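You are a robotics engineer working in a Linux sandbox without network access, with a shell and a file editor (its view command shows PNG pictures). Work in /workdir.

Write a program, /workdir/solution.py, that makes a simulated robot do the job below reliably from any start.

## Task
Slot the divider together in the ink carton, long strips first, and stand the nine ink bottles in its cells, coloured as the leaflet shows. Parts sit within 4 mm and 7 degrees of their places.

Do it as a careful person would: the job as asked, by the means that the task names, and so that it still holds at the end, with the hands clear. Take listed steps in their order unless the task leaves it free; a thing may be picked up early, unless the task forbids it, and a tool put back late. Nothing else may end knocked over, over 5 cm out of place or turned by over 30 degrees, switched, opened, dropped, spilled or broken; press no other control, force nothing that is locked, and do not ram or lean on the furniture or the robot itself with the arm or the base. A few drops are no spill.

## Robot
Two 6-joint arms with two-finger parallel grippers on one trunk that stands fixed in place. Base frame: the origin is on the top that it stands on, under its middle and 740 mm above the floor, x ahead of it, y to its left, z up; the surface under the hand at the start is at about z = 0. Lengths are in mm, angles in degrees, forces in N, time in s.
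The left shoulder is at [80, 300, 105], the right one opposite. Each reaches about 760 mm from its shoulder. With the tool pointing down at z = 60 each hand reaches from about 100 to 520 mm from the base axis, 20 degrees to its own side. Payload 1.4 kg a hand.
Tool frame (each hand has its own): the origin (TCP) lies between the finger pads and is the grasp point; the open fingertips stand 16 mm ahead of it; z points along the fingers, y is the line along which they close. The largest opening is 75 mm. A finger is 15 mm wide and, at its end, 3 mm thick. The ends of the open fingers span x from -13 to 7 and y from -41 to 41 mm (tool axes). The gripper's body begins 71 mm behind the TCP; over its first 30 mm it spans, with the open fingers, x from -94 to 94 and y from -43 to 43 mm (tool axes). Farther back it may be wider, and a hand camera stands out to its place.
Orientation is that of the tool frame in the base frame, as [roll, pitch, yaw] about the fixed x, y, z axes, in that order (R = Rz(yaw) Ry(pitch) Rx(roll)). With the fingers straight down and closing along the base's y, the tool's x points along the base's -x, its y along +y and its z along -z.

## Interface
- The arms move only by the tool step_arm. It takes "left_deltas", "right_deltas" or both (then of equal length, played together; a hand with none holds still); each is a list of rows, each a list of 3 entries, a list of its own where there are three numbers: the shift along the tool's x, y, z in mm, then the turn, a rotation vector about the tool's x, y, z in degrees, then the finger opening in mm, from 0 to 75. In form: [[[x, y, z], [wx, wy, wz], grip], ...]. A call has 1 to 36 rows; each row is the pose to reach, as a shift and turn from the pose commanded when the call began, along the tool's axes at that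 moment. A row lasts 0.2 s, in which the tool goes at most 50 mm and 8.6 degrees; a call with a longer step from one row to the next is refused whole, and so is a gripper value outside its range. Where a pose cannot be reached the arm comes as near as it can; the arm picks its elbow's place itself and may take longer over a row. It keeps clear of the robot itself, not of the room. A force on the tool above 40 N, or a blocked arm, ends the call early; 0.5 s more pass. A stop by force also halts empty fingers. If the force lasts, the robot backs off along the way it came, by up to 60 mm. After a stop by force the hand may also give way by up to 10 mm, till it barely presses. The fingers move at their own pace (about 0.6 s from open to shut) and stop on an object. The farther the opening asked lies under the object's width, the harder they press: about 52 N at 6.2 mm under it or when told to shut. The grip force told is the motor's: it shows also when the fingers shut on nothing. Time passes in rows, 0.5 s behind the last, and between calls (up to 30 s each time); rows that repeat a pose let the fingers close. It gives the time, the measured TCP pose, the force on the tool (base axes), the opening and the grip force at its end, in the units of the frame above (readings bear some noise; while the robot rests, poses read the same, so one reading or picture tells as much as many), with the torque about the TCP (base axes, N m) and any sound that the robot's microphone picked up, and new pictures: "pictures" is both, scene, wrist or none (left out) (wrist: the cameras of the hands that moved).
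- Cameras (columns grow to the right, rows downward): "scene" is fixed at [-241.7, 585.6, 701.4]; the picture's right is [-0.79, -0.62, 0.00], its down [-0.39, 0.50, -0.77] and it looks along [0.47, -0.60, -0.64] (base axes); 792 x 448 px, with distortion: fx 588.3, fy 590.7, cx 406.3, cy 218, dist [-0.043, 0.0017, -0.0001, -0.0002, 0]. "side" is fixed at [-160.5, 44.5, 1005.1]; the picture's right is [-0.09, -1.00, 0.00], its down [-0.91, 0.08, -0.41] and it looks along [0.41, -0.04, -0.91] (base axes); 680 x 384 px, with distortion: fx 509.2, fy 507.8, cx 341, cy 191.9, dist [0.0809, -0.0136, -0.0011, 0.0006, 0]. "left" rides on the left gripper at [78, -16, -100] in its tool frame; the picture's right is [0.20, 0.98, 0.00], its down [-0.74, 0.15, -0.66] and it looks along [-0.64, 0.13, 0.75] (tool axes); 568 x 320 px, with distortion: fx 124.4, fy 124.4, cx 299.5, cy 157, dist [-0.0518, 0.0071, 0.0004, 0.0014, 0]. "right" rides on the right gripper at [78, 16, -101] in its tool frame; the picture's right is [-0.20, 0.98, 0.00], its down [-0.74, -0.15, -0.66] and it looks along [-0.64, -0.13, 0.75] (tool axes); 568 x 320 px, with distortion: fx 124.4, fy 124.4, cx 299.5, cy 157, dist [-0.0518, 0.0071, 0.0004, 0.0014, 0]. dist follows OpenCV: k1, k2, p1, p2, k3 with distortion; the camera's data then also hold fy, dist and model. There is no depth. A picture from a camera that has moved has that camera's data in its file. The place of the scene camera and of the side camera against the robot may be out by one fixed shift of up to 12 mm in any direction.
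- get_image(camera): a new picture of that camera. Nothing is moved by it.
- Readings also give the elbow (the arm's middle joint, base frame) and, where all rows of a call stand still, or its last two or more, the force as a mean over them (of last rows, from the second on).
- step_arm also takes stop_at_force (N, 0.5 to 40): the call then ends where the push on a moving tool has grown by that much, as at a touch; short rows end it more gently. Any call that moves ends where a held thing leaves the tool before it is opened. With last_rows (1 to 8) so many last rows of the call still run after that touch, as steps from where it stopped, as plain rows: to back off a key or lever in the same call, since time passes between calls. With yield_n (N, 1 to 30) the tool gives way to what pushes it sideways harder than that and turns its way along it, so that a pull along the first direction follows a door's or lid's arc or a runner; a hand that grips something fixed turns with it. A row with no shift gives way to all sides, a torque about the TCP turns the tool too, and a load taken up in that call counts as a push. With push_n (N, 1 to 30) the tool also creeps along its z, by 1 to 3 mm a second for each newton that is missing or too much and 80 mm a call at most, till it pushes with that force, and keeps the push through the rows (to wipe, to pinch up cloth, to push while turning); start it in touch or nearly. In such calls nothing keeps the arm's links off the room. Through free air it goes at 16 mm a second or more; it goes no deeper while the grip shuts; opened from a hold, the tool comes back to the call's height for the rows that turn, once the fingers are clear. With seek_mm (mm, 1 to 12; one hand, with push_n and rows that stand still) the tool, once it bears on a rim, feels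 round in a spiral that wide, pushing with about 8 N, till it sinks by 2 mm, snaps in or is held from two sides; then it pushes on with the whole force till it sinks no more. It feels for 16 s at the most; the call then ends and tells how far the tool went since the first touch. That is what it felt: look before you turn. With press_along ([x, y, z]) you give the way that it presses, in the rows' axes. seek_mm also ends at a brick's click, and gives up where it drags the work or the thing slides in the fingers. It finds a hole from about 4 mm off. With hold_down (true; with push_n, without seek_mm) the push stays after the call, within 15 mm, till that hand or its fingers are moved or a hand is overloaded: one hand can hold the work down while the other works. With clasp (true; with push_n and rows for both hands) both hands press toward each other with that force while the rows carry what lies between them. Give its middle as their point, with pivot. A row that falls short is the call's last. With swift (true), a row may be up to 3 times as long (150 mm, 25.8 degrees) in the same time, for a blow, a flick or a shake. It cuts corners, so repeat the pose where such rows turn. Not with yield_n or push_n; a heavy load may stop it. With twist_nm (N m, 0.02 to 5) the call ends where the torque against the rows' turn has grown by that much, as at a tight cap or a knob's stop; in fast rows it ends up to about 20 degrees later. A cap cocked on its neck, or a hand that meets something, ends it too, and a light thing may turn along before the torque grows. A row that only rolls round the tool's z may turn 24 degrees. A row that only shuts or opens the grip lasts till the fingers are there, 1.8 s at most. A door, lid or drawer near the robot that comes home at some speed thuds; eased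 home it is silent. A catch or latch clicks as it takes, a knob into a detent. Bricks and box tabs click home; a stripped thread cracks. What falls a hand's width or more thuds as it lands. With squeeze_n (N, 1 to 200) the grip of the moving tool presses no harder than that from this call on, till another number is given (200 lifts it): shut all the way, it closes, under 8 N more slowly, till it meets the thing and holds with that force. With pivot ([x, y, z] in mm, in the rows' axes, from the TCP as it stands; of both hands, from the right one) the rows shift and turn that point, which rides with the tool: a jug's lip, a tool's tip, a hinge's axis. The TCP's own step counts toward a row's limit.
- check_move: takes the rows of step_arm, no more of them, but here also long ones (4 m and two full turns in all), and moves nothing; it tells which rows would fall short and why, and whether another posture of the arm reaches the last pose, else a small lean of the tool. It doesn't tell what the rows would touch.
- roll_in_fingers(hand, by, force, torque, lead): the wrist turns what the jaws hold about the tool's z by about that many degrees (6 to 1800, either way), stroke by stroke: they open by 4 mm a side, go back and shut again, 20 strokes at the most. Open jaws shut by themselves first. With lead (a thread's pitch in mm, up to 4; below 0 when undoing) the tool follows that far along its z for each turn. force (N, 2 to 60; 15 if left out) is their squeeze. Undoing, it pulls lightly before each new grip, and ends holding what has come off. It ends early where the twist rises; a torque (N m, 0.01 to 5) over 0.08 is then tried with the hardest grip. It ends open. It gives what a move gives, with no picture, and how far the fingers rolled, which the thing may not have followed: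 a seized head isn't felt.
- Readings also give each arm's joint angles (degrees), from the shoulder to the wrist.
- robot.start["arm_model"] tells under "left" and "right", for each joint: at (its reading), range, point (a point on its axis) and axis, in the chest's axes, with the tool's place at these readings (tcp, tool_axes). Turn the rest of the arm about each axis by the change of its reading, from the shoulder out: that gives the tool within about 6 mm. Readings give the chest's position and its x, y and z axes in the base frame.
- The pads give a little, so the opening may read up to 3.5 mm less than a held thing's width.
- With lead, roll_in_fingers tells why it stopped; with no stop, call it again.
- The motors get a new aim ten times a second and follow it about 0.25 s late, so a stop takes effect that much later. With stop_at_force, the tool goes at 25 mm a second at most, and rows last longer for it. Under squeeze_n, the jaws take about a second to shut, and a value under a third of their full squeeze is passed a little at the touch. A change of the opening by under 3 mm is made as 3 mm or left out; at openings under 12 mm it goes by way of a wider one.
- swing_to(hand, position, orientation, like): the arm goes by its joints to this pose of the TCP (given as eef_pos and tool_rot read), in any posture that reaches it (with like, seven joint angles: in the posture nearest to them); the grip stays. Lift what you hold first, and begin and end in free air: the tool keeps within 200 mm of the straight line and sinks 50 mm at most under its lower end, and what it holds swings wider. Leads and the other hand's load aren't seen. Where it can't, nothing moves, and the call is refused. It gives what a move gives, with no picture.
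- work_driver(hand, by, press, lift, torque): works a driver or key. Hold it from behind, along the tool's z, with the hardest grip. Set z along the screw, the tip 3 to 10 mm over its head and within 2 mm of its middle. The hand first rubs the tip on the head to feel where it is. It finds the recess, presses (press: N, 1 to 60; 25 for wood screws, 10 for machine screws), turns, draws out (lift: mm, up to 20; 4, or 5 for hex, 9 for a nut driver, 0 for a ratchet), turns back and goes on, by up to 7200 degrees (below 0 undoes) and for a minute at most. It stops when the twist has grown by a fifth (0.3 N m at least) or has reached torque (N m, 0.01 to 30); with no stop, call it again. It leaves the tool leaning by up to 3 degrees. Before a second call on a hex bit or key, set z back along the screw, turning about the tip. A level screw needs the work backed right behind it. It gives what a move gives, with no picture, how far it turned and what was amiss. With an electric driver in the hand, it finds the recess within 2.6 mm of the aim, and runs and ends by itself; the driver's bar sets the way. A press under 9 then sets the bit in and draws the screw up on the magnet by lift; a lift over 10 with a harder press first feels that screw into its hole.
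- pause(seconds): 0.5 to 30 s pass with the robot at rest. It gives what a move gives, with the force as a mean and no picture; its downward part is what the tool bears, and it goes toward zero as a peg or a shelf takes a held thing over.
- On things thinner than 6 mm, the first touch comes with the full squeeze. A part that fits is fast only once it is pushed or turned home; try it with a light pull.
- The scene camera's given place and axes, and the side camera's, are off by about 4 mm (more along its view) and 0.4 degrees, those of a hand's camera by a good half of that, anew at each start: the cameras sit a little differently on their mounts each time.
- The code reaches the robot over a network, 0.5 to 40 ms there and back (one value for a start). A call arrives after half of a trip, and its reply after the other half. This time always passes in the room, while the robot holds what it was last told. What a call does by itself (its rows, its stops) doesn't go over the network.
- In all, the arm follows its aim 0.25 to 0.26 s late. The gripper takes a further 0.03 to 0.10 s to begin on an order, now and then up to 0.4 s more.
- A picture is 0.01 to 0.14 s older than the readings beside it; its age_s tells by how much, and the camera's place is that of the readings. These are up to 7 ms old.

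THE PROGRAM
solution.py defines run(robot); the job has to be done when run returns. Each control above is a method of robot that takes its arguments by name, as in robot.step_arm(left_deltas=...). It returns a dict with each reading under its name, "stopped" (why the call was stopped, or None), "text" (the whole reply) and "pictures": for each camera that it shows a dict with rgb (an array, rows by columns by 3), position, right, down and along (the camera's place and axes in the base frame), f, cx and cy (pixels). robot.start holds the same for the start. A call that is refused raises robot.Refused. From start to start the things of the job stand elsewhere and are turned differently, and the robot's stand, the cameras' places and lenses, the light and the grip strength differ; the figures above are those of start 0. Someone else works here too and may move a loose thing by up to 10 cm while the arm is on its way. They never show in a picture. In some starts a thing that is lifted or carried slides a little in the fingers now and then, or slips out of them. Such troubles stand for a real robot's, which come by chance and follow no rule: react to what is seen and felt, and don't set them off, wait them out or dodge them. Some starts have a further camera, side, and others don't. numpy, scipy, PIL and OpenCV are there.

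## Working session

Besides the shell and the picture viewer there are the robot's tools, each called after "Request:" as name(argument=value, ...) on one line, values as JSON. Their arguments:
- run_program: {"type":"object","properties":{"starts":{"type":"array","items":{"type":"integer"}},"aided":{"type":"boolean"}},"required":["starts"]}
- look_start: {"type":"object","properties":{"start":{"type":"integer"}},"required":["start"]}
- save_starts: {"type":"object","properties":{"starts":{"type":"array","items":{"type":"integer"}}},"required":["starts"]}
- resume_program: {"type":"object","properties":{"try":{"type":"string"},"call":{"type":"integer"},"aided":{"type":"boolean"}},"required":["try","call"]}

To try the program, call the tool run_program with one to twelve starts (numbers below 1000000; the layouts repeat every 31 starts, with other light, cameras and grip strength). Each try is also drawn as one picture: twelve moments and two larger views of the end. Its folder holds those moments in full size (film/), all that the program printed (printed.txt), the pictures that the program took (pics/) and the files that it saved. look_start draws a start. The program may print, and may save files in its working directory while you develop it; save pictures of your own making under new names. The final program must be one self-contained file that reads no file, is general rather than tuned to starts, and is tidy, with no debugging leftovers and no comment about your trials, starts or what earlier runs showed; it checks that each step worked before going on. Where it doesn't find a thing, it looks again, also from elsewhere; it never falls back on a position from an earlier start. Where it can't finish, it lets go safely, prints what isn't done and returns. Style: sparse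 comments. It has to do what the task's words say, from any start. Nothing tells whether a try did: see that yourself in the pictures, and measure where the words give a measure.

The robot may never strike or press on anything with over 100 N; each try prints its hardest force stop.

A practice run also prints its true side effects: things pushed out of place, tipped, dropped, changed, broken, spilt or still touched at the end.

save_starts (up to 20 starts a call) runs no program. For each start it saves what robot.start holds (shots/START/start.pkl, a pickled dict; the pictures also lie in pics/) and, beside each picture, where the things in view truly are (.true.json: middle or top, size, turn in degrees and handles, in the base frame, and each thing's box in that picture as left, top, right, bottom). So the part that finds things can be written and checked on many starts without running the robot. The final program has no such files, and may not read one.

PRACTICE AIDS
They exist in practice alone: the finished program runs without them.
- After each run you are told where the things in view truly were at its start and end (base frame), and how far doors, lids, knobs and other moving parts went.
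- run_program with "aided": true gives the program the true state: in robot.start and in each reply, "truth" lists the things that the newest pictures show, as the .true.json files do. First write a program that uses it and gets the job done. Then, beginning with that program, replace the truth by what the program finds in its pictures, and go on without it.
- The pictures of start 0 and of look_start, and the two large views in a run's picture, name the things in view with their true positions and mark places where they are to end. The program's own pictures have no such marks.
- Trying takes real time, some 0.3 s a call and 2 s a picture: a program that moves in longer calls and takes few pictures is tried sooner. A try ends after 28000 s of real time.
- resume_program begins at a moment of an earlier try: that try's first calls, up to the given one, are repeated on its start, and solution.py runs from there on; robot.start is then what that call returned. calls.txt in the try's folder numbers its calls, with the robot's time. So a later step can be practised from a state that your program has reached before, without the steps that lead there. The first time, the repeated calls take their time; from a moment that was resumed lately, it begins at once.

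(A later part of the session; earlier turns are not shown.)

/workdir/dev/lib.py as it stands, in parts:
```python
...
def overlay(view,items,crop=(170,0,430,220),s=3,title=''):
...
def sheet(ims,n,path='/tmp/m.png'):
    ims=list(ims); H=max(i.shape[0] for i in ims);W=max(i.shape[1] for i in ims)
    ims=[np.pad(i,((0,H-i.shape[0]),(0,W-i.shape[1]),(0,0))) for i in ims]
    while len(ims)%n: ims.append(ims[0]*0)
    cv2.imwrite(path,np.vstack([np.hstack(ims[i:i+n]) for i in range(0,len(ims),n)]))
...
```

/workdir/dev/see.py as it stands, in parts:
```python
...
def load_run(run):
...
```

```bash
cd /workdir/dev; for s in 1 3 8; do echo == $s; grep -B14 -m1 "caught" ../runs/017_start$s/trace.txt | cut -c1-170; done; cat see.py
```

```text
== 1
 229   pic 33 carton out 10.3 sup 1.00 n 202 surp 7 at 288.1 -3.8 28.5 | rel -26.2 2.8 107.8 0.8 1.2 -89.8 | true-est -1.1 -0.8 0.2 tilt 1
 232       go#100 rows 5 err 0.1 1.0 0.5 | 0.2 -0.4 0.4 -0.3 0.6 -0.0 F -3.8 8.3 -3.6
 233   pic 34 held 0.93 0.0 0.0 -0.0 0.0 0.0 -0.0 w 3.5 
 233   pic 34 carton out 1.6 sup 1.00 n 197 surp 4 at 286.8 -1.4 28.5 | rel -25.2 0.0 87.5 7.7 6.7 -89.8 | true-est -0.7 0.2 0.5 tilt 9
 233     steer 0.9 0.5 1.3 -0.1 0.6 -0.2 0.0
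 235       go#102 rows 5 err -0.6 -0.1 -0.6 | -0.0 0.4 -0.4 0.5 -0.3 0.0 F -1.8 0.7 3.5
 235     steer 0.5 -0.9 -0.7 0.3 -0.3 0.4 -0.1
 235       go#103 rows 1 err -0.8 1.5 -1.5 | -0.0 -0.0 0.3 0.0 -0.0 -0.1 F -1.2 0.8 0.6
 236       go#104 rows 1 err 1.4 -1.8 2.2 | 0.0 0.0 -0.5 -0.0 0.0 -0.2 F -4.4 5.8 -3.2
 237       go#105 rows 1 err -0.6 1.2 -1.5 | 0.0 0.0 0.3 -0.0 0.0 -0.2 F 1.7 -4.0 2.3
 237     steer 1.2 -1.4 -0.0 -1.5 -0.1 -0.5 -0.4
 241       go#106 rows 10 err -1.5 -0.2 3.0 | -0.1 -0.4 -0.1 0.3 -0.5 0.3 F -0.3 0.0 5.4
 242   pic 35 held 0.91 -1.4 0.0 1.1 -0.0 8.6 -0.0 w 3.5 SLID
 242   pic 35 carton out 2.0 sup 0.99 n 189 surp 5 at 286.7 -2.6 28.9 | rel -27.3 0.6 60.3 6.2 7.0 -90.1 | true-est 0.1 1.4 0.7 tilt 9
 242 NOTE the short strip has caught on an edge
== 3
 221       go#99 rows 6 err 1.2 -2.2 0.8 | -0.5 -0.1 -0.1 -0.1 -0.1 -0.0 F -7.9 -0.6 -3.5
 222   pic 34 held 0.98 0.0 -0.0 -0.0 0.0 0.0 -0.0 w 3.5 
 222   pic 34 carton out 3.1 sup 1.00 n 209 surp 7 at 392.4 -237.8 78.3 | rel -28.0 -3.9 89.1 7.2 6.8 -90.1 | true-est -1.2 2.3 0.9 tilt 9
 223       go#101 rows 1 err -0.9 0.9 -0.6 | 0.1 0.3 -0.2 0.4 -0.1 0.0 F 7.8 0.1 2.0
 223     steer 0.8 -1.1 0.6 -0.9 0.1 0.4 0.3
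 225       go#102 rows 5 err 0.4 -0.2 3.0 | 0.1 -0.3 -0.3 0.3 0.4 0.5 F 5.1 0.5 2.6
 225       go#103 rows 1 err 0.4 0.4 0.0 | 0.1 -0.2 0.2 -0.3 0.0 0.1 F -1.5 -1.9 0.9
 225     steer 0.4 0.1 0.2 0.1 -0.2 0.0 -0.6
 226       go#104 rows 1 err -1.7 0.2 -0.2 | 0.0 0.1 -0.0 0.5 0.0 0.6 F -3.4 -1.0 -0.2
 227       go#105 rows 1 err -0.1 0.0 -0.0 | 0.0 0.0 0.0 0.0 0.0 0.1 F -2.2 0.2 -1.3
 227     steer 0.4 -0.3 0.4 -0.1 -0.4 -0.9 0.7
 230       go#106 rows 10 err 1.1 -1.8 3.9 | -0.1 -0.3 -0.5 0.5 0.4 0.0 F 0.7 -1.1 5.4
 231   pic 35 held 0.94 -4.3 -0.0 1.8 -0.0 9.7 -0.0 w 3.6 SLID
 231   pic 35 carton out 1.9 sup 0.97 n 186 surp 4 at 393.8 -237.5 78.5 | rel -28.8 1.9 61.5 7.2 7.5 -90.3 | true-est -0.8 -1.5 -0.5 tilt 8
 231 NOTE the short strip has caught on an edge
== 8
 210   pic 33 carton out 3.1 sup 0.98 n 197 surp 4 at 369.7 -254.2 -91.5 | rel -25.8 -4.2 113.6 -0.0 0.7 88.9 | true-est -0.2 1.8 1.4 tilt 1
 213       go#99 rows 6 err 2.0 -0.1 0.0 | -0.2 0.2 -0.2 -0.2 -0.2 -0.2 F -7.3 -0.3 -3.0
 214   pic 34 held 0.97 0.0 -0.0 -0.0 0.0 0.0 -0.0 w 3.5 
 214   pic 34 carton out 4.5 sup 0.97 n 196 surp 15 at 365.5 -253.5 -91.7 | rel -26.2 5.3 88.9 -6.6 7.2 89.8 | true-est 0.2 -1.8 0.1 tilt 8
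 215       go#101 rows 1 err -1.3 -0.0 0.6 | 0.0 -0.2 0.1 0.2 -0.1 0.0 F 6.2 1.7 2.3
 215     steer 0.9 -1.4 -0.3 0.2 0.7 0.1 0.2
 217       go#102 rows 5 err 1.2 -0.2 0.5 | -0.1 0.0 -0.1 -0.1 0.1 0.4 F 0.4 -0.2 2.5
 218       go#103 rows 1 err 0.3 -0.0 -1.3 | 0.0 0.2 0.0 -0.1 0.1 0.1 F -2.5 0.2 1.0
 218     steer 0.9 1.1 -0.4 -1.2 -0.1 0.2 -0.4
 218       go#104 rows 1 err -0.3 -0.2 0.0 | 0.0 -0.0 0.0 0.1 0.0 -0.0 F 4.1 1.2 0.0
 218     steer 0.4 -0.4 -0.1 -0.1 -0.1 -0.8 0.2
 222       go#105 rows 10 err 0.9 -0.3 5.1 | 0.0 -0.4 -0.7 0.7 0.3 0.1 F -0.2 -0.7 6.1
 222   pic 35 held 0.96 -3.4 -0.0 1.8 0.0 8.6 -0.0 w 3.7 SLID
 223   pic 35 carton out 2.6 sup 1.00 n 188 surp 5 at 367.1 -253.0 -91.7 | rel -25.4 -2.1 62.4 -6.6 6.4 89.7 | true-est 0.4 1.2 -0.4 tilt 8
 223 NOTE the short strip has caught on an edge
# see.py run ncols scale crop pic[h]...   (h: only the held model; r: raw)
from lib import *
import pickle,sys,glob
def load_run(run):
    d=glob.glob('/workdir/runs/'+run+'*')[0]
    V,FT=pickle.load(open(d+'/views.pkl','rb')); views={}; fits=[]
    for n,name,rgb,focal,centre,dist,frame,truth in V:
        v=View(dict(rgb=rgb,f=focal[0],fy=focal[1],cx=centre[0]+.5,cy=centre[1]+.5,dist=dist,right=frame[:3,0],down=frame[:3,1],along=frame[:3,2],position=frame[:3,3])); v.truth=truth; v.name=name; views[n]=v
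    for n,tag,(cls,hue,lines,solids),fr,front,extra in FT:
        if cls=='BottleModel': m=BOTTLES[hue]
        else: m=Model(); m.lines=lines; m.solids=[Solid(*s) for s in solids]
        fits.append((n,tag,m,fr,[Solid(*s) for s in front],extra))
    return views,fits
if __name__=='__main__':
    views,fits=load_run(sys.argv[1]); ims=[]; crop=tuple(map(int,sys.argv[4].split(',')))
    for a in sys.argv[5:]:
        n=int(a.rstrip('hrt')); v=views[n]; items=[]
        for k,tag,m,fr,front,e in fits:
            if k==n and a[-1]!='r' and (tag=='held')==(a[-1]=='h'): v.in_front=front; items.append((m,fr))
        ims.append(overlay(v,items,crop,float(sys.argv[3]),a))
    sheet(ims,int(sys.argv[2]))
```

```bash
cd /workdir/dev; cat src/03_vision.py
```

```text
# ---------------------------------------------------------------- vision

# Hues as log(R/G) and log(B/G).
HUES = {"table": (-0.38, -0.10), "card": (0.14, -0.26), "pale": (-0.03, 0.0), "line": (-0.5, 0.6),
        "red": (1.2, 0.0), "green": (-0.95, -0.47), "blue": (-0.62, 0.68), "yellow": (0.14, -1.4)}
LUMA = np.array([0.299, 0.587, 0.114])
CHROMA = np.array([[1.0, -0.2], [-1.0, -0.2], [0.0, 0.4]])
Fit = namedtuple("Fit", "frame information support count")


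class View:
    """One picture with its lens, its given place and how well each pixel matches each hue."""

    def __init__(self, picture):
        self.rgb = np.asarray(picture["rgb"], np.float32)
        self.focal = np.array([picture["f"], picture.get("fy", picture["f"])])
        self.centre = np.array([picture["cx"], picture["cy"]]) - 0.5
        self.dist = np.asarray(picture.get("dist", np.zeros(5)), float)
        self.frame = np.eye(4)
        axes = np.array([picture["right"], picture["down"], picture["along"]]).T
        self.frame[:3, :3], self.frame[:3, 3] = Rotation.from_matrix(axes).as_matrix(), picture["position"]
        self.in_front = []
        self._maps = {}
        logs = np.log(cv2.GaussianBlur(self.rgb, (0, 0), 0.8) + 4)
        chroma = logs[..., [0, 2]] - logs[..., [1]]
        table = np.linalg.norm(chroma - HUES["table"], axis=-1) < 0.17
        self.cast, self.level = np.zeros(2), np.median(logs)
        if table.mean() > 0.03:
            self.cast, self.level = np.median(chroma[table], 0) - HUES["table"], np.median(logs[table])
        self.chroma, self.light = (chroma - self.cast).astype(np.float32), logs.mean(-1)

    def match(self, hue):
        if hue not in self._maps:
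            self._maps[hue] = np.clip(self._match(hue), 0, 1).astype(np.float32)
        return self._maps[hue]

    def _match(self, hue):
        a, b = self.chroma[..., 0], self.chroma[..., 1]
        if hue.startswith("not "):
            return 1 - self.match(hue[4:])
        if hue == "line":
            return (b - a + 0.3) / 0.4
        if hue == "paper":
            return self.match("pale") * np.clip((self.light - self.level) / 0.35, 0, 1)
        if hue == "print":
            return 1 - self.match("paper") - self.match("table")
        if hue == "ink":
            return np.max([self.match(ink) for ink in INKS], 0)
        aim = np.array(HUES[hue])
        if hue in INKS:
            base = np.array(HUES["table" if hue == "green" else "card" if hue == "yellow" else "pale"])
            way = aim - base
            along = ((a - base[0]) * way[0] + (b - base[1]) * way[1]) / (way @ way)
            across = abs((a - base[0]) * way[1] - (b - base[1]) * way[0]) / (way @ way)
            return np.clip((along - 0.25) / 0.3, 0, 1) * np.clip(2 - across / np.maximum(0.28 * along, 0.01), 0, 1)
        if hue == "card":
            a, b = a - np.clip(a - aim[0], 0, 0.15), b - np.clip(b - aim[1], -0.25, 0)
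        return 1.7 - np.hypot(a - aim[0], b - aim[1]) / 0.13

    def project(self, points):
        """Pixels of points given in the camera's frame; far off for those that it cannot see."""
        depth = points[..., 2]
        x, y = points[..., 0] / np.maximum(depth, 1e-3), points[..., 1] / np.maximum(depth, 1e-3)
        k1, k2, p1, p2, k3 = self.dist
        limit = 1.5 * np.sum((np.array(self.rgb.shape[1::-1]) * 0.6 / self.focal) ** 2)
        r = np.minimum(x * x + y * y, limit)
        gain = 1 + r * (k1 + r * (k2 + r * k3))
        pixels = np.stack([x * gain + 2 * p1 * x * y + p2 * (r + 2 * x * x),
                           y * gain + p1 * (r + 2 * y * y) + 2 * p2 * x * y], -1) * self.focal + self.centre
        return np.where((r < limit)[..., None], pixels, -1e4)

    def inside(self, pixels, margin=0):
        height, width = self.rgb.shape[:2]
        return ((pixels >= margin) & (pixels <= np.array([width, height]) - 1 - margin)).all(-1)

    def read(self, image, pixels):
        flat = pixels.reshape(-1, 2).astype(np.float32)
        padded = np.zeros((-(-len(flat) // 1024) * 1024 + 1024, 2), np.float32)
        padded[:len(flat)] = flat
        out = cv2.remap(image, padded.reshape(-1, 1024, 2), None, cv2.INTER_LINEAR)
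        return out.reshape((-1,) + image.shape[2:])[:len(flat)].reshape(pixels.shape[:-1] + image.shape[2:])

    def visible(self, points):
        """Whether points in the camera's frame are in the picture and clear of known things in front."""
        return self.inside(self.project(points), 1) & (cast(np.zeros(3), points, self.in_front)[0] > 1)


def swatches(model, eye, fineness=18):
    """Points on and just round a model as the eye sees it, grouped by the hue that they should show."""
    anchors = model.edges(eye).points
    middle = (anchors.min(0) + anchors.max(0)) / 2
    radius = np.linalg.norm(anchors - middle, axis=1).max() * 1.15 + 10
    forward = unit(middle - eye)
    across = unit(np.cross(forward, [0.6, 0.8, 0.0] if abs(forward[2]) > 0.9 else EZ))
    steps = grid(*[np.linspace(-radius, radius, 2 * fineness)] * 2)
    rays = middle - eye + steps[:, :1] * across + steps[:, 1:] * np.cross(forward, across)
    length, which, _ = cast(eye, rays, model.solids)
    halo = cast(eye, rays, placed(model.solids, np.eye(4), 10.0))[0]
    rim = (which < 0) & np.isfinite(halo)
    groups = {"not " + model.solids[0].hue: eye + rays[rim] * halo[rim, None]}
    hues = np.array([s.hue for s in model.solids] + [""])[which]
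    for hue in sorted(set(hues) - {""}):
        groups[hue] = eye + rays[hues == hue] * length[hues == hue, None]
    stripes = anchors[model.edges(eye).kinds == STRIPE]
    stripes = stripes[cast(eye, stripes - eye, model.solids)[0] > 0.995]
    if len(stripes) > 20:
        groups["line"] = stripes[::2]
    return groups


def scores(view, groups, frame, shifts):
    """Mean match of the groups for each shift along the table; hidden points count as unsure."""
    to_camera = inverse(view.frame)
    moves = (np.c_[shifts, np.zeros(len(shifts))] @ to_camera[:3, :3].T).astype(np.float32)
    total, weight = np.zeros(len(shifts)), 0.0
    for hue, points in groups.items():
        points = apply(to_camera @ frame, points).astype(np.float32)
        share = 0.4 if hue in ("line", "pale") else 1.0
        clear = cast(np.zeros(3), points, view.in_front)[0] > 1
        pixels = view.project(points[clear] + moves[:, None])
        inside = view.inside(pixels)
        unsure = 0.3 * (len(points) - inside.sum(1)) + 1e-3
        total += share * ((view.read(view.match(hue), pixels) * inside).sum(1) + 0.4 * unsure) / (inside.sum(1) + unsure)
        weight += share
    return total / weight


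def search(view, sample, frame, reach, swing, step=6.0):
    """Best place for a thing on the table near a guess; sample(eye) gives its swatches."""
    x, y, yaw, best = frame[0, 3], frame[1, 3], yaw_of(frame), 0.0
    turn = 10 * DEG
    for _ in range(3):
        count = np.ceil(np.broadcast_to(reach, 2) / step)
        shifts = grid(*[np.arange(-n, n + 1) * step for n in count])
        options = []
        for angle in yaw + np.arange(-round(swing / turn), round(swing / turn) + 1) * turn:
            trial = on_table(x, y, angle)
            score = scores(view, sample(apply(inverse(trial), view.frame[:3, 3])), trial, shifts)
            options.append((score.max(), angle, *(shifts[score.argmax()] + [x, y])))
        best, yaw, x, y = max(options)
        reach, step, swing, turn = step * 1.2, step / 2.5, min(swing, turn * 0.8), turn / 2.5
    return on_table(x, y, yaw), best


def blobs(view, hue, z, size, least, most):
    """Places over the table, at height z, where a hue fills a patch of the given size."""
    xs, ys = np.arange(-120, 740, 5.0), np.arange(-860, 620, 5.0)
    points = np.c_[grid(xs, ys), np.full(len(xs) * len(ys), z)]
    plan = view.read(view.match(hue), view.project(apply(inverse(view.frame), points))).reshape(len(xs), len(ys))
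    plan = cv2.GaussianBlur(plan, (0, 0), size / 15)
    peaks = np.flatnonzero((plan == maximum_filter(plan, int(size / 5) + 3)) & (plan > least))
    return points[peaks[np.argsort(-plan.flat[peaks])[:most]], :2]


Marks = namedtuple("Marks", "points pixels normals strides kinds hues scales")


def sort_edges(view, model, frame):
    """The model's edge points that show, each with its kind and its normal in the picture.

    An outline parts its owner's hue from another one, and its normal points away from the owner.
    """
    eye = inverse(frame)[:3, 3]
    points, tangents, spans, kinds, owners = model.edges(eye)
    seen = apply(frame, points)
    pixels = view.project(seen)
    sideways = unit(np.cross(points - eye, tangents))
    along = view.project(apply(frame, points + tangents)) - pixels
    normals = unit(along)[:, ::-1] * [-1, 1]
    scale = np.sum((view.project(apply(frame, points + sideways)) - pixels) * normals, -1)
    scale = np.where(abs(scale) < 1e-3, 1e-3, scale)
    probes = points[:, None] + (sideways / scale[:, None])[:, None] * np.array([-2.2, -0.5, 0.5, 2.2])[:, None]
    which = cast(eye, probes - eye, model.solids)[1]
    names = np.array([s.hue for s in model.solids] + [""])
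    hues, own = names[owners], names[which] == names[owners][:, None]
    outline = (own[:, 1] != own[:, 2]) & (own[:, 0] == own[:, 1]) & (own[:, 2] == own[:, 3])
    keep = np.choose(kinds, [outline, own.all(1), np.linalg.norm(along, axis=1) > 0.45,
                             (which == owners[:, None]).all(1)])
    keep &= (cast(eye, points - eye, model.solids)[0] > 0.992) & view.visible(seen) & view.inside(pixels, 3)
    normals = np.where(((kinds == BRINK) | own[:, 2])[:, None], -normals, normals)
    strides = unit(along) * np.clip(np.linalg.norm(along, axis=1) * spans, 1.0, 11.0)[:, None]
    return Marks(*[a[keep] for a in (points, pixels, normals, strides, kinds, hues, abs(scale))])


def find_edges(view, marks, reach):
    """How far along its normal each edge truly lies, in pixels, and the weight of that finding."""
    steps = np.arange(-reach - 5, reach + 5.01, 0.5)
    ramp = np.linspace(-1, 1, 15)
    trend = np.linalg.qr(np.vander(ramp, 3))[0]
    places = (marks.pixels[:, None, None] + steps[:, None, None] * marks.normals[:, None, None]
              + ramp[:, None] * marks.strides[:, None, None])
    patch = view.read(view.rgb, places) / np.exp(view.level)
    response, gate = np.zeros((len(places), len(steps))), np.ones((len(places), len(steps)))

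    def smoothed(values, sigma, shift=0.0):
        kernel = np.exp(-0.5 * ((steps[:, None] + shift - steps) / sigma) ** 2)
        return np.einsum("ts,ns...->nt...", kernel / kernel.sum(1, keepdims=True), values)

    # The cameras blur colour more than brightness, so each edge is placed by one of the two alone.
    light, tint = patch @ LUMA, patch.mean(2) @ CHROMA
    darkening = -np.gradient(smoothed(light.mean(2), 0.5), 0.5, axis=1)
    way = unit(smoothed(tint, 1.0, 3.0) - smoothed(tint, 1.0, -3.0))
    change = np.sum(np.gradient(smoothed(tint, 1.0), 0.5, axis=1) * way, -1)
    for hue in set(marks.hues):
        rows = np.flatnonzero((marks.hues == hue) & (marks.kinds <= BRINK))
        if not len(rows):
            continue
        match = view.read(view.match(hue), places[rows]).mean(2) if hue else np.ones((len(rows), len(steps)))
        inner, outer = smoothed(match, 0.7, -2.5), smoothed(match, 0.7, 2.5)
        outline = marks.kinds[rows, None] == OUTLINE
        response[rows] = np.where(outline & (hue != "pale"), change[rows] / 0.04, darkening[rows] / 0.09)
        gate[rows] = np.clip(np.where(outline, inner - outer, smoothed(match, 0.7, 1.0)) * 2.5, 0, 1)
    rows = marks.kinds == STRIPE
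    blue = patch[rows].mean(2) @ [-1, 0, 1]
    response[rows] = (smoothed(blue, 0.7) - np.maximum(smoothed(blue, 0.7, -3), smoothed(blue, 0.7, 3)) * (reach > 3)
                      - smoothed(blue, 3.0) * (reach <= 3)) / 0.2
    for row in np.flatnonzero(marks.kinds == FLUTES):
        shades = np.log(light[row] + 0.25)
        ripple = (shades - shades @ trend @ trend.T).var(1)
        energy = np.sqrt(smoothed(ripple[None], max(marks.scales[row] * 1.2, 0.8))[0])
        response[row] = (energy - np.percentile(energy, 25)) / 0.07
    window = np.exp(-0.5 * (steps / (1.5 * reach)) ** 2) * (abs(steps) <= reach)
    peak, rows = (response * gate * window).argmax(1).clip(3, len(steps) - 4), np.arange(len(places))
    strength = (response * gate)[rows, peak]
    peak += np.stack([response[rows, peak + k] for k in range(-2, 3)]).argmax(0) - 2
    left, top, right = (response[rows, peak + k] for k in (-1, 0, 1))
    offsets = steps[peak] + 0.25 * np.clip((left - right) / np.minimum(left + right - 2 * top, -1e-6), -2, 2)
    found = (strength > 0.22) & (top >= np.maximum(left, right)) & (abs(offsets) < reach)
    return offsets, np.clip(strength, 0, 1) ** 2 * found * np.array([1.0, 1.0, 0.5, 2.0])[marks.kinds]


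def fit(view, model, guess, spread, start=None, reaches=(7, 5, 3, 2, 1.5, 1.5)):
    """Refines a thing's frame, as the camera has it, by the edges in the picture.

    spread is the covariance of the guess, in the thing's axes.
    """
    prior, frame = np.linalg.inv(spread), guess if start is None else start
    information, support, count = np.zeros((6, 6)), 0.0, 0
    probe = np.diag([0.1] * 3 + [0.001] * 3)
    for reach in reaches:
        marks = sort_edges(view, model, frame)
        if len(marks.points) < 8:
            return Fit(frame, np.zeros((6, 6)), 0.0, 0)
        offsets, weights = find_edges(view, marks, reach)
        slopes = np.stack([np.sum((view.project(apply(nudged(frame, d), marks.points)) - marks.pixels)
                                  * marks.normals, -1) / d.sum() for d in probe], -1)
        step, away = np.zeros(6), between(guess, frame)
        for tolerance in np.array([3, 2, 1.5, 1, 1, 1]) * max(reach / 4, 0.5):
            trust = weights / (1 + ((offsets - slopes @ step) / tolerance) ** 2) ** 2 / max(reach / 3, 0.5) ** 2
            information = slopes.T @ (slopes * trust[:, None])
            step = np.linalg.solve(information + prior, slopes.T @ (trust * offsets) - prior @ away)
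        frame = nudged(frame, step)
        good, sure = (weights > 0) & (abs(offsets - slopes @ step) < 0.8), marks.kinds != BRINK
        support, count = good[sure if sure.any() else ~sure].mean(), int(good.sum())
    return Fit(frame, information, support, count)


def shades(view, points):
    """Brightness along rows of points in the camera's frame, less its slow changes."""
    light = np.log(view.read(view.rgb @ LUMA.astype(np.float32), view.project(points.astype(np.float32))) + 4)
    return light - gaussian_filter1d(light, 4.0)


def top_edge(length, across):
    along = np.arange(1.0, length - 1, 0.8) - length / 2
    return grid(across, along, [STRIP_HEIGHT / 2])[:, [1, 0, 2]].reshape(len(across), -1, 3)


def zigzag(view, length, frame):
    """How clearly a strip's fluted top edge shows within a few mm of the frame; None if it is hidden."""
    points = top_edge(length, np.arange(-4.5, 4.6, 0.5))
    seen = apply(frame, points)
    pixels = view.project(seen[9])
    clear = view.visible(seen[9]) & (np.linalg.norm(np.gradient(pixels, axis=0), axis=1) > 0.36)
    if clear.sum() < 30:
        return None
    light = shades(view, seen)
    ripple = (light[4:] - light[:-4]) * clear
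    wave = ripple * np.exp(2j * np.pi * points[0, :, 0] / FLUTE_PITCH)
    tuned = 2 * abs(gaussian_filter1d(wave, 10.0)) ** 2 / gaussian_filter1d(clear + 1e-6, 10.0)
    return (tuned[:, clear].sum(1) / (gaussian_filter1d(ripple ** 2, 10.0)[:, clear] + 0.002).sum(1)).max()


class Flutes:
    """The pattern on a held strip's top edge; it tells how the strip has slid between the fingers."""

    def __init__(self, view, length, frame):
        points = top_edge(length, [-1.3, 0, 1.3])
        self.points = points[:, view.visible(apply(frame, points[1]))]
        self.pattern = shades(view, apply(frame, self.points))

    def find(self, view, frame, pinch):
        """The strip's frame near a guess, turning about the pinch point, and how well the pattern matches there."""
        clear = view.visible(apply(frame, self.points[1]))
        pattern, best = unit((self.pattern * clear).ravel()), np.zeros(3)
        for step, counts in [(1.0, (7, 8, 16)), (0.25, (4, 4, 4))]:
            moves = best + grid(*[np.arange(-n, n + 1) for n in counts]) * step * [1.0, 1.5, 1.5]
            frames = np.tile(np.eye(4), (len(moves), 1, 1))
            frames[:, :3, :3] = Rotation.from_rotvec(moves[:, 2:] * DEG * EY).as_matrix()
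            frames[:, :3, 3] = pinch + moves[:, :1] * EX + moves[:, 1:2] * EZ - frames[:, :3, :3] @ pinch
            frames = frame @ frames
            seen = np.einsum("nij,rkj->nrki", frames[:, :3, :3], self.points) + frames[:, None, None, :3, 3]
            match = unit((shades(view, seen) * clear).reshape(len(moves), -1)) @ pattern
            k = (match - 0.02 * np.sqrt(np.linalg.norm(moves, axis=1))).argmax()
            best = moves[k]
        return frames[k], match[k]


def on_sheet(right, up):
    """Points of the leaflet; its origin is the middle of its lower edge, and x points behind it."""
    right, up = grid(np.atleast_1d(right), np.atleast_1d(up)).T
    return np.c_[up * np.sin(SHEET_LEAN), -right, up * np.cos(SHEET_LEAN)]


def leaflet_swatches(eye):
    rows = np.arange(20, 250, 32)
    return {"paper": np.vstack([on_sheet(np.arange(-200, 201, 25), [5, 13]), on_sheet([-204, 205], rows),
                                on_sheet([-100, 0, 101], rows[:6])]),
            "print": np.vstack([on_sheet([-160, -145, -55, -40, 45, 60], [55, 75, 170, 190]),
                                on_sheet([140, 155], [165, 185])]),
            "ink": CHART,
            "table": on_sheet(np.arange(-200, 201, 25), 0) - 8 * EX}


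def read_chart(view, frame):
    """The inks of the leaflet's view from above, row by row from the top left, and how clear they are."""
    shifts = on_sheet(*[np.arange(-16, 17, 2)] * 2)
    points = CHART[:, None] + on_sheet([-4, 0, 4], [-4, 0, 4])
    pixels = view.project(apply(inverse(view.frame) @ frame, shifts[:, None, None] + points))
    matches = np.stack([view.read(view.match(ink), pixels).mean(-1) for ink in INKS], -1)
    ranked = np.sort(matches, -1)
    margins = ranked[..., -1] - ranked[..., -2]
    best = (margins.mean(1) + margins.min(1)).argmax()
    return tuple(INKS[k] for k in matches[best].argmax(1)), margins[best].min()


CHART = np.vstack([on_sheet(150 + 29.5 * np.array([-1, 0, 1]), 70 + 26.5 * row) for row in (1, 0, -1)])
```

```bash
cd /workdir/dev; cat src/06_scene.py src/05_plan.py; cat lib.py
```

```text
# ---------------------------------------------------------------- what stands where

BOTTLES = {ink: BottleModel(ink) for ink in INKS}
BOTTLE_BULK = [hull(np.vstack([ring(21.5, 0, 8), ring(21.5, 50, 8), ring(15.2, 61, 8)])),
               hull(np.vstack([ring(15.2, 0, 8), ring(15.2, BOTTLE_HEIGHT, 8)]))]
POLE = [hull(np.vstack([ring(55, 0, 8), ring(55, 85, 8)])), hull(np.vstack([ring(38, 0, 8), ring(32, 900, 8)]))]
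LEAFLET_BULK = [hull(np.vstack([on_sheet([-215, 215], [0, 300]), on_sheet([-215, 215], 0) + 140 * EX]))]
UNKNOWN = np.array([60.0, 60.0, 15 * DEG])


class Thing:
    """Something that stands on the table; value holds its x, y and yaw."""

    def __init__(self, name, model, frame):
        self.name, self.model, self.contents = name, model, []
        self.votes, self.score, self.lost = 0, 0.0, False
        self.value = np.array([frame[0, 3], frame[1, 3], yaw_of(frame)])

    @property
    def frame(self):
        return on_table(*self.value)

    def bulk(self):
        return placed(BOTTLE_BULK if self.name in INKS else self.model.solids + self.contents, self.frame)


class FixedCamera:
    """value holds the shift and turn of its true place from the given one."""

    def __init__(self, name, picture):
        self.name, self.given, self.value = name, View(picture).frame, np.zeros(6)


def nearest(things, place, reach):
    distances = {thing: np.linalg.norm(thing.value[:2] - place) for thing in things}
    return min((thing for thing in things if distances[thing] < reach), key=distances.get, default=None)


def arm_bulk(arm, posture):
    centres, radii = body(arm, posture, hand_spheres(arm, arm.opening))
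    points = centres[:, None] + radii[:, None, None] * grid(*[(-0.75, 0.75)] * 3)
    return [hull(points[part].reshape(-1, 3)) for part in (np.s_[:-14], np.s_[-14:-11], np.s_[-12:-6], np.s_[-7:])]


class Scene:
    """One Kalman filter over the things' places, the arms' joint errors and the fixed cameras' errors."""

    def __init__(self, robot):
        self.robot, self.rows, self.spread = robot, {}, np.zeros((0, 0))
        self.arms = [Arm(robot, name) for name in ("left", "right")]
        self.cameras = [FixedCamera(name, picture) for name, picture in robot.start["pictures"].items()
                        if name not in ("left", "right")]
        for arm in self.arms:
            self.add(arm, np.radians([1.5, 2, 2, 2, 2, 1.5]))
        for camera in self.cameras:
            self.add(camera, [7.0] * 3 + [0.4 * DEG] * 3)
        self.pictured = {arm: arm.joints for arm in self.arms}
        self.mounts = {arm: [] for arm in self.arms}
        self.things, self.carton, self.stand = [], None, None
        self.leaflet, self.leaflet_score, self.charts = None, 0.0, Counter()

    @property
    def bottles(self):
        return [thing for thing in self.things if thing.name in INKS]

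    def add(self, member, sigmas):
        self.rows[member] = len(self.spread) + np.arange(len(sigmas))
        self.spread = np.pad(self.spread, (0, len(sigmas)))
        self.loosen(member, sigmas)

    def loosen(self, member, sigmas):
        self.spread[self.rows[member], self.rows[member]] += np.square(sigmas)

    def look(self, eye):
        reply = self.robot.get_image(camera=eye.name)
        view = View(reply["pictures"][eye.name])
        view.eye, view.hand = eye, []
        view.room = POLE + [solid for arm in self.arms if arm is not eye for solid in arm_bulk(arm, arm.posture)]
        if eye in self.arms:
            eye.opening = reply.get(eye.name + "_grip_width", eye.opening)
            self.reply = reply #DEV
            if eye.opening > 70:
                self.find_fingers(view, eye)
            links = eye.posture - eye.value
            view.place = lambda value: eye.tool(links + value) @ eye.mount
            view.hand = placed(hand_solids(eye.opening), inverse(eye.mount), 2.0)
            view.joints = eye.joints
        else:
            view.place = functools.partial(nudged, eye.given)
        self.prepare(view)
        return view

    def find_fingers(self, view, arm):
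        """Sets the camera's place on the hand by where it sees the open fingers."""
        spread = np.diag([3.0] * 3 + [0.001] * 3) ** 2
        found = fit(view, finger_model(75.0), inverse(arm.mount), spread, reaches=(4, 3, 2, 1.5))
        if found.support > 0.55:
            self.mounts[arm].append(inverse(found.frame)[:3, 3])
            arm.mount[:3, 3] = np.median(self.mounts[arm], 0)

    def prepare(self, view, *subjects):
        """Brings the view's place up to date, and lists what may hide the subjects in it."""
        view.frame = view.place(view.eye.value)
        solids = view.room + [solid for thing in self.things if thing not in subjects for solid in thing.bulk()]
        if self.leaflet is not None:
            solids += placed(LEAFLET_BULK, self.leaflet)
        view.in_front = view.hand + placed(solids, inverse(view.frame))

    def fit_thing(self, view, thing, start, spread):
        """The fit, how unlikely it is, and the filter's change and new spread with it."""
        def relative(change):
            return inverse(view.place(view.eye.value + change[:6])) @ on_table(*(thing.value + change[6:]))

        guess, rows = relative(np.zeros(9)), np.r_[self.rows[view.eye], self.rows[thing]]
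        slopes = np.stack([between(guess, relative(d)) for d in np.eye(9) * 1e-4], -1) * 1e4
        pixel = np.linalg.norm(guess[:3, 3]) / view.focal[0]
        noise = pixel * np.repeat([0.2, (0.7 if thing.name in INKS else 0.15) * DEG], 3)
        expected = slopes @ spread[np.ix_(rows, rows)] @ slopes.T + np.diag(noise ** 2)
        found = fit(view, thing.model, guess, expected, None if start is None else inverse(view.frame) @ start)
        prior, away = np.linalg.inv(expected), between(guess, found.frame)
        gain = spread[:, rows] @ slopes.T @ prior
        gained = expected - np.linalg.inv(prior + found.information)
        return found, away @ prior @ away, gain @ away, spread - gain @ gained @ gain.T

    def observe(self, view, thing, start=None, least=0.55):
        """Fits the thing's model to the picture and takes the result in; False if it does not fit."""
        if view.eye in self.arms and view.joints is not self.pictured[view.eye]:
            # The links flex by a share of the joints' travel.
            self.loosen(view.eye, np.hypot(0.05 * DEG, 0.012 * (view.joints - self.pictured[view.eye])))
            self.pictured[view.eye] = view.joints
        self.prepare(view, thing)
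        moved = self.spread.copy()
        moved[self.rows[thing], self.rows[thing]] += UNKNOWN ** 2
        for spread in (self.spread, moved):
            found, surprise, change, spread = self.fit_thing(view, thing, start, spread)
            self.last = found, surprise #DEV
            if found.support >= least and found.count >= 12 and surprise < 30:
                self.spread, thing.lost = spread, False
                for member, rows in self.rows.items():
                    member.value = member.value + change[rows]
                self.prepare(view)
                return True
        return False

    def enter(self, view, thing, least=0.55):
        """Takes a newly seen thing in, if its model fits."""
        self.add(thing, UNKNOWN)
        if not self.observe(view, thing, least=least):
            del self.rows[thing]
            return None
        self.things.append(thing)
        return thing

    def discover(self, views, name, model, swing, least):
        """Takes the carton or the stand in from the view that shows it best."""
        options = []
        for view in views:
            self.prepare(view)
            for place in blobs(view, "card", 30, 110, 0.3, 3):
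                pixel = np.linalg.norm(view.frame[:3, 3] - [*place, 0]) / view.focal[0]
                if pixel < 4.5 and not nearest([thing for thing in (self.carton, self.stand) if thing], place, 100):
                    frame, score = search(view, functools.partial(swatches, model), on_table(*place), 45, swing, 9.0)
                    options.append((score - 0.03 * pixel, view, frame))
        for score, view, frame in sorted(options, key=lambda option: -option[0]):
            thing = score > 0.56 and self.enter(view, Thing(name, model, frame), least)
            if thing:
                return thing
        return None

    def locate(self, view, thing, reaches=(0, 25, 120)):
        """Looks for a known thing in ever wider rounds about its place, and takes it in if it is there."""
        for reach in reaches:
            start, score = None, 1.0
            if reach:
                self.prepare(view, thing)
                swing = reach / 3 * DEG * (thing.name not in INKS)
                start, score = search(view, functools.partial(swatches, thing.model), thing.frame, reach, swing)
            if score > 0.5 and self.observe(view, thing, start, 0.7 if thing is self.carton else 0.55):
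                return True
        return False

    def spot_leaflet(self, view):
        view.frame, view.in_front = view.place(view.eye.value), []
        frame, score = search(view, leaflet_swatches, on_table(480, -80), (170, 480), 10 * DEG, 8.0)
        chart, margin = read_chart(view, frame)
        if score + 0.15 * margin > max(self.leaflet_score, 0.75):
            self.leaflet, self.leaflet_score = frame, score + 0.15 * margin
        if score > 0.6 and margin > 0.1:
            self.charts[chart] += margin

    def spot_bottles(self, view):
        """Finds the bottles that stand in view, and drops those that are plainly no longer there."""
        seen = []
        for ink in INKS:
            sample = functools.partial(swatches, BOTTLES[ink])
            self.prepare(view)
            for place in blobs(view, ink, 60, 30, 0.4, 10):
                known = [bottle for bottle in self.bottles if bottle.name == ink]
                self.prepare(view, nearest([bottle for bottle in known if bottle not in seen], place, 80))
                if self.in_carton(place) or not view.visible(apply(inverse(view.frame), [(*place, 60)])).all():
                    continue
                frame, score = search(view, sample, on_table(*place), 36, 0)
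                bottle = nearest(known, frame[:2, 3], 38)
                if score < 0.55 or bottle in seen:
                    continue
                if bottle is None:
                    bottle = score > 0.66 and self.enter(view, Thing(ink, BOTTLES[ink], frame), 0.55)
                    seen.append(bottle)
                elif self.observe(view, bottle, frame, 0.5):
                    seen.append(bottle)
                if bottle and bottle in seen:
                    bottle.score = max(bottle.score, score)
        for bottle in self.bottles:
            bottle.votes = min(bottle.votes + (bottle in seen), 2) - 2 * (bottle not in seen and self.absent(view, bottle))
            if bottle.votes <= 0:
                self.things.remove(bottle)

    def in_carton(self, place):
        return self.carton and (abs(apply(inverse(self.carton.frame), [*place, 0])) < CARTON / 2).all()

    def absent(self, view, bottle):
        """Whether the view shows the bottle's place well, and none of its ink there."""
        self.prepare(view, bottle)
        points = apply(inverse(view.frame) @ bottle.frame, np.vstack([ring(8, z, 4) for z in (50, 62, 74)]))
        clear = view.visible(points).all() and np.linalg.norm(points[0]) < 3.5 * view.focal[0]
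        return clear and view.read(view.match(bottle.name), view.project(points)).mean() < 0.15

    def digest(self, views):
        if sum(self.charts.values()) < 2:
            for view in views:
                self.spot_leaflet(view)
        self.carton = self.carton or self.discover(views, "carton", carton_model(), 90 * DEG, 0.8)
        self.stand = self.stand or self.discover(views, "stand", stand_model(range(4)), 180 * DEG, 0.6)
        for view in views:
            for thing in filter(None, (self.carton, self.stand)):
                self.locate(view, thing, (120 if thing.lost else 60,))
            self.spot_bottles(view)

# ---------------------------------------------------------------- planning

# How the top of a lift may give way toward the arm: the angle, and the height that it pivots about.
LEANS = [(0, 0), (12 * DEG, 0), (25 * DEG, 0), (20 * DEG, 170)]


def hand_spheres(arm, opening):
    """The hand as spheres (x, y, z, radius) in the tool frame."""
    rows = [(x, side * (opening + thick) / 2, z, thick / 2) for side in (-1, 1) for z, thick, xs in [
        (14, 4, (5, -3)), (6, 4, (5, -4, -11)), (-3, 5, (4, -7, -18)), (-13, 7, (4, -11, -26)),
        (-25, 12, (1, -19, -38)), (-38, 17, (-1, -25, -50)), (-52, 24, (-5, -30, -55, -78))] for x in xs]
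    rows += [(x, y, -77, 15) for x in (-81, -56, -31, -7) for y in (-29, 0, 29)]
    rows += [(-45, 0, -110, 35), (-45, 0, -160, 48), (15, 0, -100, 22), (52, 0, -105, 22)]
    return np.array(rows + [(91, 19 * np.sign(arm.mount[1, 3]), -115, 24)], float)


def body(arm, postures, spheres):
    """Centres and radii of the spheres that ride with the tool, then of the forearm's and the upper arm's."""
    links = arm.links(postures)
    tool, pivots = links[..., 5, :, :] @ arm.tcp, arm.pivots(links)
    hand = spheres[:, :3] @ tool[..., :3, :3].swapaxes(-1, -2) + tool[..., None, :3, 3]
    limbs = [np.linspace(pivots[..., k, :], pivots[..., k - 1, :], count, endpoint=False, axis=-2)
             for k, count in [(4, 2), (3, 5), (2, 7)]]
    return np.concatenate([hand] + limbs, -2), np.r_[spheres[:, 3], np.full(14, 45.0)]


def gap_to(solids, centres, radii):
    """The least gap between a set of spheres and the solids."""
    low, high = centres.reshape(-1, 3).min(0), centres.reshape(-1, 3).max(0)
    corners, gap = grid(*zip(low, high)), np.full(centres.shape[:-2], 60.0)
    for solid in solids:
        normals, offsets = solid.planes[:, :3].T, solid.planes[:, 3]
        if (corners @ normals + offsets).min(0).max() < 80:
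            gap = np.minimum(gap, ((centres @ normals + offsets).max(-1) - radii).min(-1))
    return gap


def clearance(arm, postures, spheres, solids):
    """The least gap to the solids, to the arm's own upper part and to its foot, for each posture."""
    centres, radii = body(arm, postures, spheres)
    hand, upper = centres[..., :len(spheres), None, :], centres[..., None, -7:, :]
    foot = arm.points[0] * [1, 1, 0] + np.outer([20, 60, 100], EZ)
    own = np.minimum(np.linalg.norm(hand - upper, axis=-1).min(-1) - 44,
                     np.linalg.norm(hand - foot, axis=-1).min(-1) - 76)
    return np.minimum((own - spheres[:, 3]).min(-1), gap_to(solids, centres, radii))


def grasp(point, tilt):
    """A thing's frame in the tool's, if the fingers meet that point of it, swung toward its x by tilt."""
    return inverse(pose(point, (0, np.pi - tilt, 0)) @ pose((-1, 0, -8)))


def column(arm, frame, heights, lean):
    """A thing's frames as it is lifted straight up; above the third height it leans toward the arm."""
    outward = unit((frame[:3, 3] - arm.points[0]) * [1, 1, 0])
    pivot, frames = frame[:3, 3] + lean[1] * EZ, []
    for height in heights:
        angle = lean[0] * max(height - heights[2], 0) / (heights[-1] - heights[2])
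        frames.append(pose(pivot + height * EZ, np.cross(outward, EZ) * angle) @ pose(-pivot) @ frame)
    return np.array(frames)


def rate(arm, frames, carried, opening, load, solids):
    """The cost of each run of frames, infinite where the arm cannot hold a thing so.

    The first three frames of a run are close work and need more room; the load must be clear in the rest.
    """
    postures, room = arm.solve(frames @ inverse(carried))
    room = np.minimum(room[:, :3].min(1) - 1.5 * DEG, room.min(1))
    costs, usable = np.full(len(frames), np.inf), np.flatnonzero(room > 1 * DEG)
    if len(usable):
        gaps = clearance(arm, postures[usable], hand_spheres(arm, opening), solids).min(1)
        upper = frames[usable, 3:]
        if upper.size:
            centres = load[:, :3] @ upper[..., :3, :3].swapaxes(-1, -2) + upper[..., None, :3, 3]
            gaps = np.minimum(gaps, gap_to(solids, centres, load[:, 3]).min(1) + 3)
        strain = abs(postures[usable, 0, 4:] - CARRY[4:]) @ [1.0, 0.25] + 3 * np.exp(-room[usable] / (3 * DEG))
        costs[usable] = np.where(gaps > 1, strain + 5 * np.exp(-np.maximum(gaps, 0) / 4), np.inf)
    return costs


def best_columns(arm, seats, heights, *hold):
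    """For each of a thing's frames, the cheapest way to lift it from there, and that cost."""
    frames = np.array([[column(arm, seat, heights, lean) for lean in LEANS] for seat in seats])
    costs = rate(arm, frames.reshape(-1, len(heights), 4, 4), *hold).reshape(len(seats), -1)
    costs += [1.5 * angle + height / 300 for angle, height in LEANS]
    stretch = max(np.linalg.norm((seats[0][:3, 3] - arm.points[0])[:2]) - 400, 0) / 200
    return frames[np.arange(len(seats)), costs.argmin(1)], costs.min(1) + stretch


def route(arm, goal, spheres, solids):
    """Postures that lead to the goal, drawing in and up on the way as far as is needed."""
    def drawn(posture, share):
        return posture + share * (CARRY - posture) * [0, 1, 1, 1, 1, 0]

    start, options = arm.posture, []
    for first, second, late in itertools.product((0, 0.3, 0.6, 1), (0, 0.3, 0.6, 1), (0, 1)):
        path = np.array([start, drawn(start, first), drawn(goal, second), goal])
        if late:
            path[1:3, 5] = 0
        dense = np.concatenate([np.linspace(a, b, n) for a, b, n in zip(path, path[1:], (8, 20, 8))])
        gaps = clearance(arm, dense, spheres, solids)
        length = abs(np.diff(path, axis=0)).max(1).sum()
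        options.append((np.mean(np.exp(-np.maximum(gaps, -30) / 10)) + 0.02 * length, gaps.min(), gaps[0], path[1:]))
    _, least, first, path = min(options, key=lambda option: option[0])
    if least < min(first, 2.0) - 0.5:
        raise Failed("no clear way for the %s arm" % arm.name)
    return path
import glob,sys
SRC='\n'.join(open(f).read().rstrip('\n')+'\n' for f in sorted(glob.glob('/workdir/dev/src/[0-9]*.py')))
open('/tmp/built.py','w').write(SRC)
exec(compile(SRC,'/tmp/built.py','exec'),globals())
np.set_printoptions(suppress=True,linewidth=200,precision=2)
def overlay(view,items,crop=(170,0,430,220),s=3,title=''):
    x0,y0,x1,y1=crop
    im=view.rgb[y0:y1,x0:x1,::-1]; im=np.clip(im*min(3,220/np.percentile(im,99.5)),0,255).astype(np.uint8)
    im=cv2.resize(im,None,fx=s,fy=s,interpolation=cv2.INTER_CUBIC)
    for model,frame in items:
        mk=sort_edges(view,model,frame)
        if not len(mk.points): continue
        o,w=find_edges(view,mk,1.5)
        for u,k,oo,ww in zip(mk.pixels,mk.kinds,o,w):
            c=(0,0,255) if ww==0 else (255,0,255) if abs(oo)>0.8 else [(0,255,255),(255,255,0),(0,255,0),(255,255,255)][k]
            cv2.circle(im,(int(((u[0]-x0+.5)*s-.5)*16),int(((u[1]-y0+.5)*s-.5)*16)),16,c,-1,cv2.LINE_AA,4)
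    cv2.putText(im,title,(3,14),0,0.5,(255,255,255),1)
    return im
def sheet(ims,n,path='/tmp/m.png'):
    ims=list(ims); H=max(i.shape[0] for i in ims);W=max(i.shape[1] for i in ims)
    ims=[np.pad(i,((0,H-i.shape[0]),(0,W-i.shape[1]),(0,0))) for i in ims]
    while len(ims)%n: ims.append(ims[0]*0)
    cv2.imwrite(path,np.vstack([np.hstack(ims[i:i+n]) for i in range(0,len(ims),n)]))
def pose_of(r,h):
    T=np.eye(4); T[:3,:3]=Rotation.from_euler('xyz',r[h+'_tool_rot'],degrees=True).as_matrix(); T[:3,3]=r[h+'_eef_pos']; return T
def show6(v): return np.r_[v[:3],np.degrees(v[3:])]
LOG=[]
def DEBUG(*a): print(*a)
```

```bash
cd /workdir/dev; grep -h -v "go#" ../runs/017_start2/trace.txt | grep -A4 -B3 -m1 "no longer" | cut -c1-220;  grep -h -v "go#" ../runs/017_start9/trace.txt | grep -B2 "no longer" | cut -c1-120; grep -h SURVEY ../runs/017_start7/trace.txt | cut -c1-330 | head -12
```

```text
 485     steer 0.6 -0.8 0.1 -0.8 -0.4 0.5 -0.5
 488     grip (0.0,) 25.8
 498   pic 80 held 1.00 0.6 -0.2 -2.5 0.2 -0.8 0.0 w 25.8 
 500 NOTE the carton is no longer there
 607 SURVEY [ 375.12 -241.36  -83.33] [260.32 -48.2  -61.97] [ 572.48 -309.12] [('bgrgygrgb', 2.0), ('bbbbbbbbb', 0.1), ('rrrrrrrrr', 2.0)] g2(311,-393)0.93 g2(431,-516)0.92 r2(333,-512)0.93 b2(349,-589)0.92 g2(60,-510)0
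 618   pic 95 held 1.00 0.2 -0.1 -0.3 -0.0 0.1 0.0 w 25.8 
 620 NOTE the carton is no longer there
 714 SURVEY [ 374.87 -241.12  -83.36] [260.1  -47.74 -62.  ] [ 572.48 -309.12] [('bgrgygrgb', 2.0), ('bbbbbbbbb', 0.1), ('rrrrrrrrr', 2.0)] g2(310,-392)0.93 g2(430,-516)0.92 r2(333,-511)0.93 b2(349,-589)0.92 g2(60,-509)0
 569     grip (0.0,) 25.9
 579   pic 90 held 0.89 2.7 -0.6 -2.2 -0.2 -1.8 0.0 w 25.9 SLID
 581 NOTE the carton is no longer there
--
 936     grip (0.0,) 26.8
 944   pic 147 held 0.75 -0.8 -0.0 0.6 -0.2 -1.7 0.0 w 26.8 
 945 NOTE the carton is no longer there
--
           ~^^^^^^^^^^^^^
  File "/tmp/built.py", line 1341, in check
    raise Failed("the %s is no longer there" % thing.name)
lib.Failed: the carton is no longer there
  85 SURVEY [ 246.72 -291.24   22.77] [276.45 -65.62 -64.29] [ 532.48 -282.88] [('bgrgygrgb', 1.5), ('bbbbbbbbb', 0.1)] r2(377,-456)0.91 g2(393,-320)0.88 g2(309,-459)0.91 g2(484,-405)0.88 b2(278,-536)0.90 b2(450,-236)0.91 y2(528,-572)0.87 r2(313,-681)0.88 g1(96,-453)0.80
 330 SURVEY [ 245.87 -283.8    20.95] [277.66 -60.84 -64.21] [ 544.   -281.92] [('bgrgygrgb', 3.4), ('bbbbbbbbb', 0.3)] r2(380,-453)0.91 g2(394,-317)0.89 g2(313,-457)0.91 g2(487,-400)0.88 b2(283,-534)0.91 b2(451,-231)0.92 y2(533,-568)0.88 r2(319,-679)0.94 g2(98,-453)0.90
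 368 SURVEY [ 245.27 -282.74   21.09] [276.55 -59.6  -63.98] [ 544.   -281.92] [('bgrgygrgb', 3.4), ('bbbbbbbbb', 0.3)] r2(381,-451)0.91 g2(394,-315)0.89 g2(313,-455)0.91 g2(487,-398)0.88 b2(283,-533)0.92 b2(450,-229)0.92 y2(534,-566)0.88 r2(320,-678)0.94 g2(98,-452)0.90
 406 SURVEY [ 244.95 -282.31   21.19] [276.02 -58.99 -63.92] [ 544.   -281.92] [('bgrgygrgb', 3.4), ('bbbbbbbbb', 0.3)] r2(380,-451)0.91 g2(394,-314)0.89 g2(313,-455)0.91 g2(486,-397)0.88 b2(283,-533)0.92 b2(450,-228)0.92 y2(534,-565)0.88 r2(321,-677)0.94 g2(98,-452)0.91
 450 SURVEY [ 244.76 -281.91   21.27] [275.56 -58.49 -63.84] [ 544.   -281.92] [('bgrgygrgb', 3.4), ('bbbbbbbbb', 0.3)] r2(380,-450)0.91 g2(393,-314)0.89 g2(313,-454)0.91 g2(486,-396)0.88 b2(283,-532)0.92 b2(449,-228)0.92 y2(534,-564)0.88 r2(321,-677)0.94 g2(98,-452)0.91
 491 SURVEY [ 244.64 -281.51   21.37] [275.11 -57.96 -63.74] [ 544.   -281.92] [('bgrgygrgb', 3.4), ('bbbbbbbbb', 0.3)] r2(381,-449)0.91 g2(393,-313)0.89 g2(313,-454)0.91 g2(486,-395)0.88 b2(283,-532)0.92 b2(449,-227)0.92 y2(534,-563)0.88 r2(322,-676)0.94 g2(98,-452)0.91
 535 SURVEY [ 244.72 -281.33   21.44] [274.93 -57.7  -63.69] [ 544.   -281.92] [('bgrgygrgb', 3.4), ('bbbbbbbbb', 0.3)] r2(381,-449)0.91 g2(393,-312)0.89 g2(313,-453)0.91 g2(487,-395)0.88 b2(284,-531)0.92 b2(449,-226)0.92 y2(534,-562)0.88 r2(322,-676)0.94 g2(98,-452)0.91
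 699 SURVEY [ 241.97 -275.83   20.16] [275.35 -58.13 -63.79] [ 544.   -281.92] [('bgrgygrgb', 3.4), ('bbbbbbbbb', 0.3)] g2(313,-454)0.91 g2(488,-395)0.90 b2(283,-532)0.92 y2(534,-563)0.88 r2(321,-676)0.94 g2(97,-452)0.90
 733 SURVEY [ 241.8  -275.79   20.22] [275.23 -58.11 -63.8 ] [ 544.   -281.92] [('bgrgygrgb', 3.4), ('bbbbbbbbb', 0.3)] g2(313,-454)0.91 g2(487,-395)0.90 b2(283,-532)0.92 y2(534,-563)0.88 r2(321,-676)0.94 g2(97,-452)0.90
 767 SURVEY [ 241.65 -275.96   20.24] [275.1  -58.17 -63.79] [ 544.   -281.92] [('bgrgygrgb', 3.4), ('bbbbbbbbb', 0.3)] g2(313,-454)0.91 g2(487,-395)0.90 b2(283,-532)0.92 y2(534,-563)0.88 r2(321,-677)0.94 g2(97,-452)0.91
 803 SURVEY [ 241.8  -275.84   20.27] [275.07 -58.02 -63.76] [ 544.   -281.92] [('bgrgygrgb', 3.4), ('bbbbbbbbb', 0.3)] g2(313,-454)0.91 g2(487,-395)0.90 b2(283,-532)0.92 y2(534,-563)0.88 r2(322,-677)0.94 g2(98,-452)0.91
 838 SURVEY [ 241.92 -275.7    20.3 ] [275.05 -57.89 -63.74] [ 544.   -281.92] [('bgrgygrgb', 3.4), ('bbbbbbbbb', 0.3)] g2(313,-454)0.91 g2(487,-395)0.90 b2(284,-532)0.92 y2(534,-563)0.88 r2(322,-676)0.94 g2(98,-452)0.91
```

```bash
cd /workdir/dev; cat > z.py <<'E'
from see import *
ims=[]
for run,n in [('017_start2',80),('017_start2',95),('017_start9',90),('017_start9',147),('017_start9',166),('017_start4',93)]:
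    views,fits=load_run(run); ims.append(overlay(views[n],[],(150,20,450,250),1.7,'%s %d'%(run,n)))
sheet(ims,3)
E
python3 z.py
```

```text
(no output)
```

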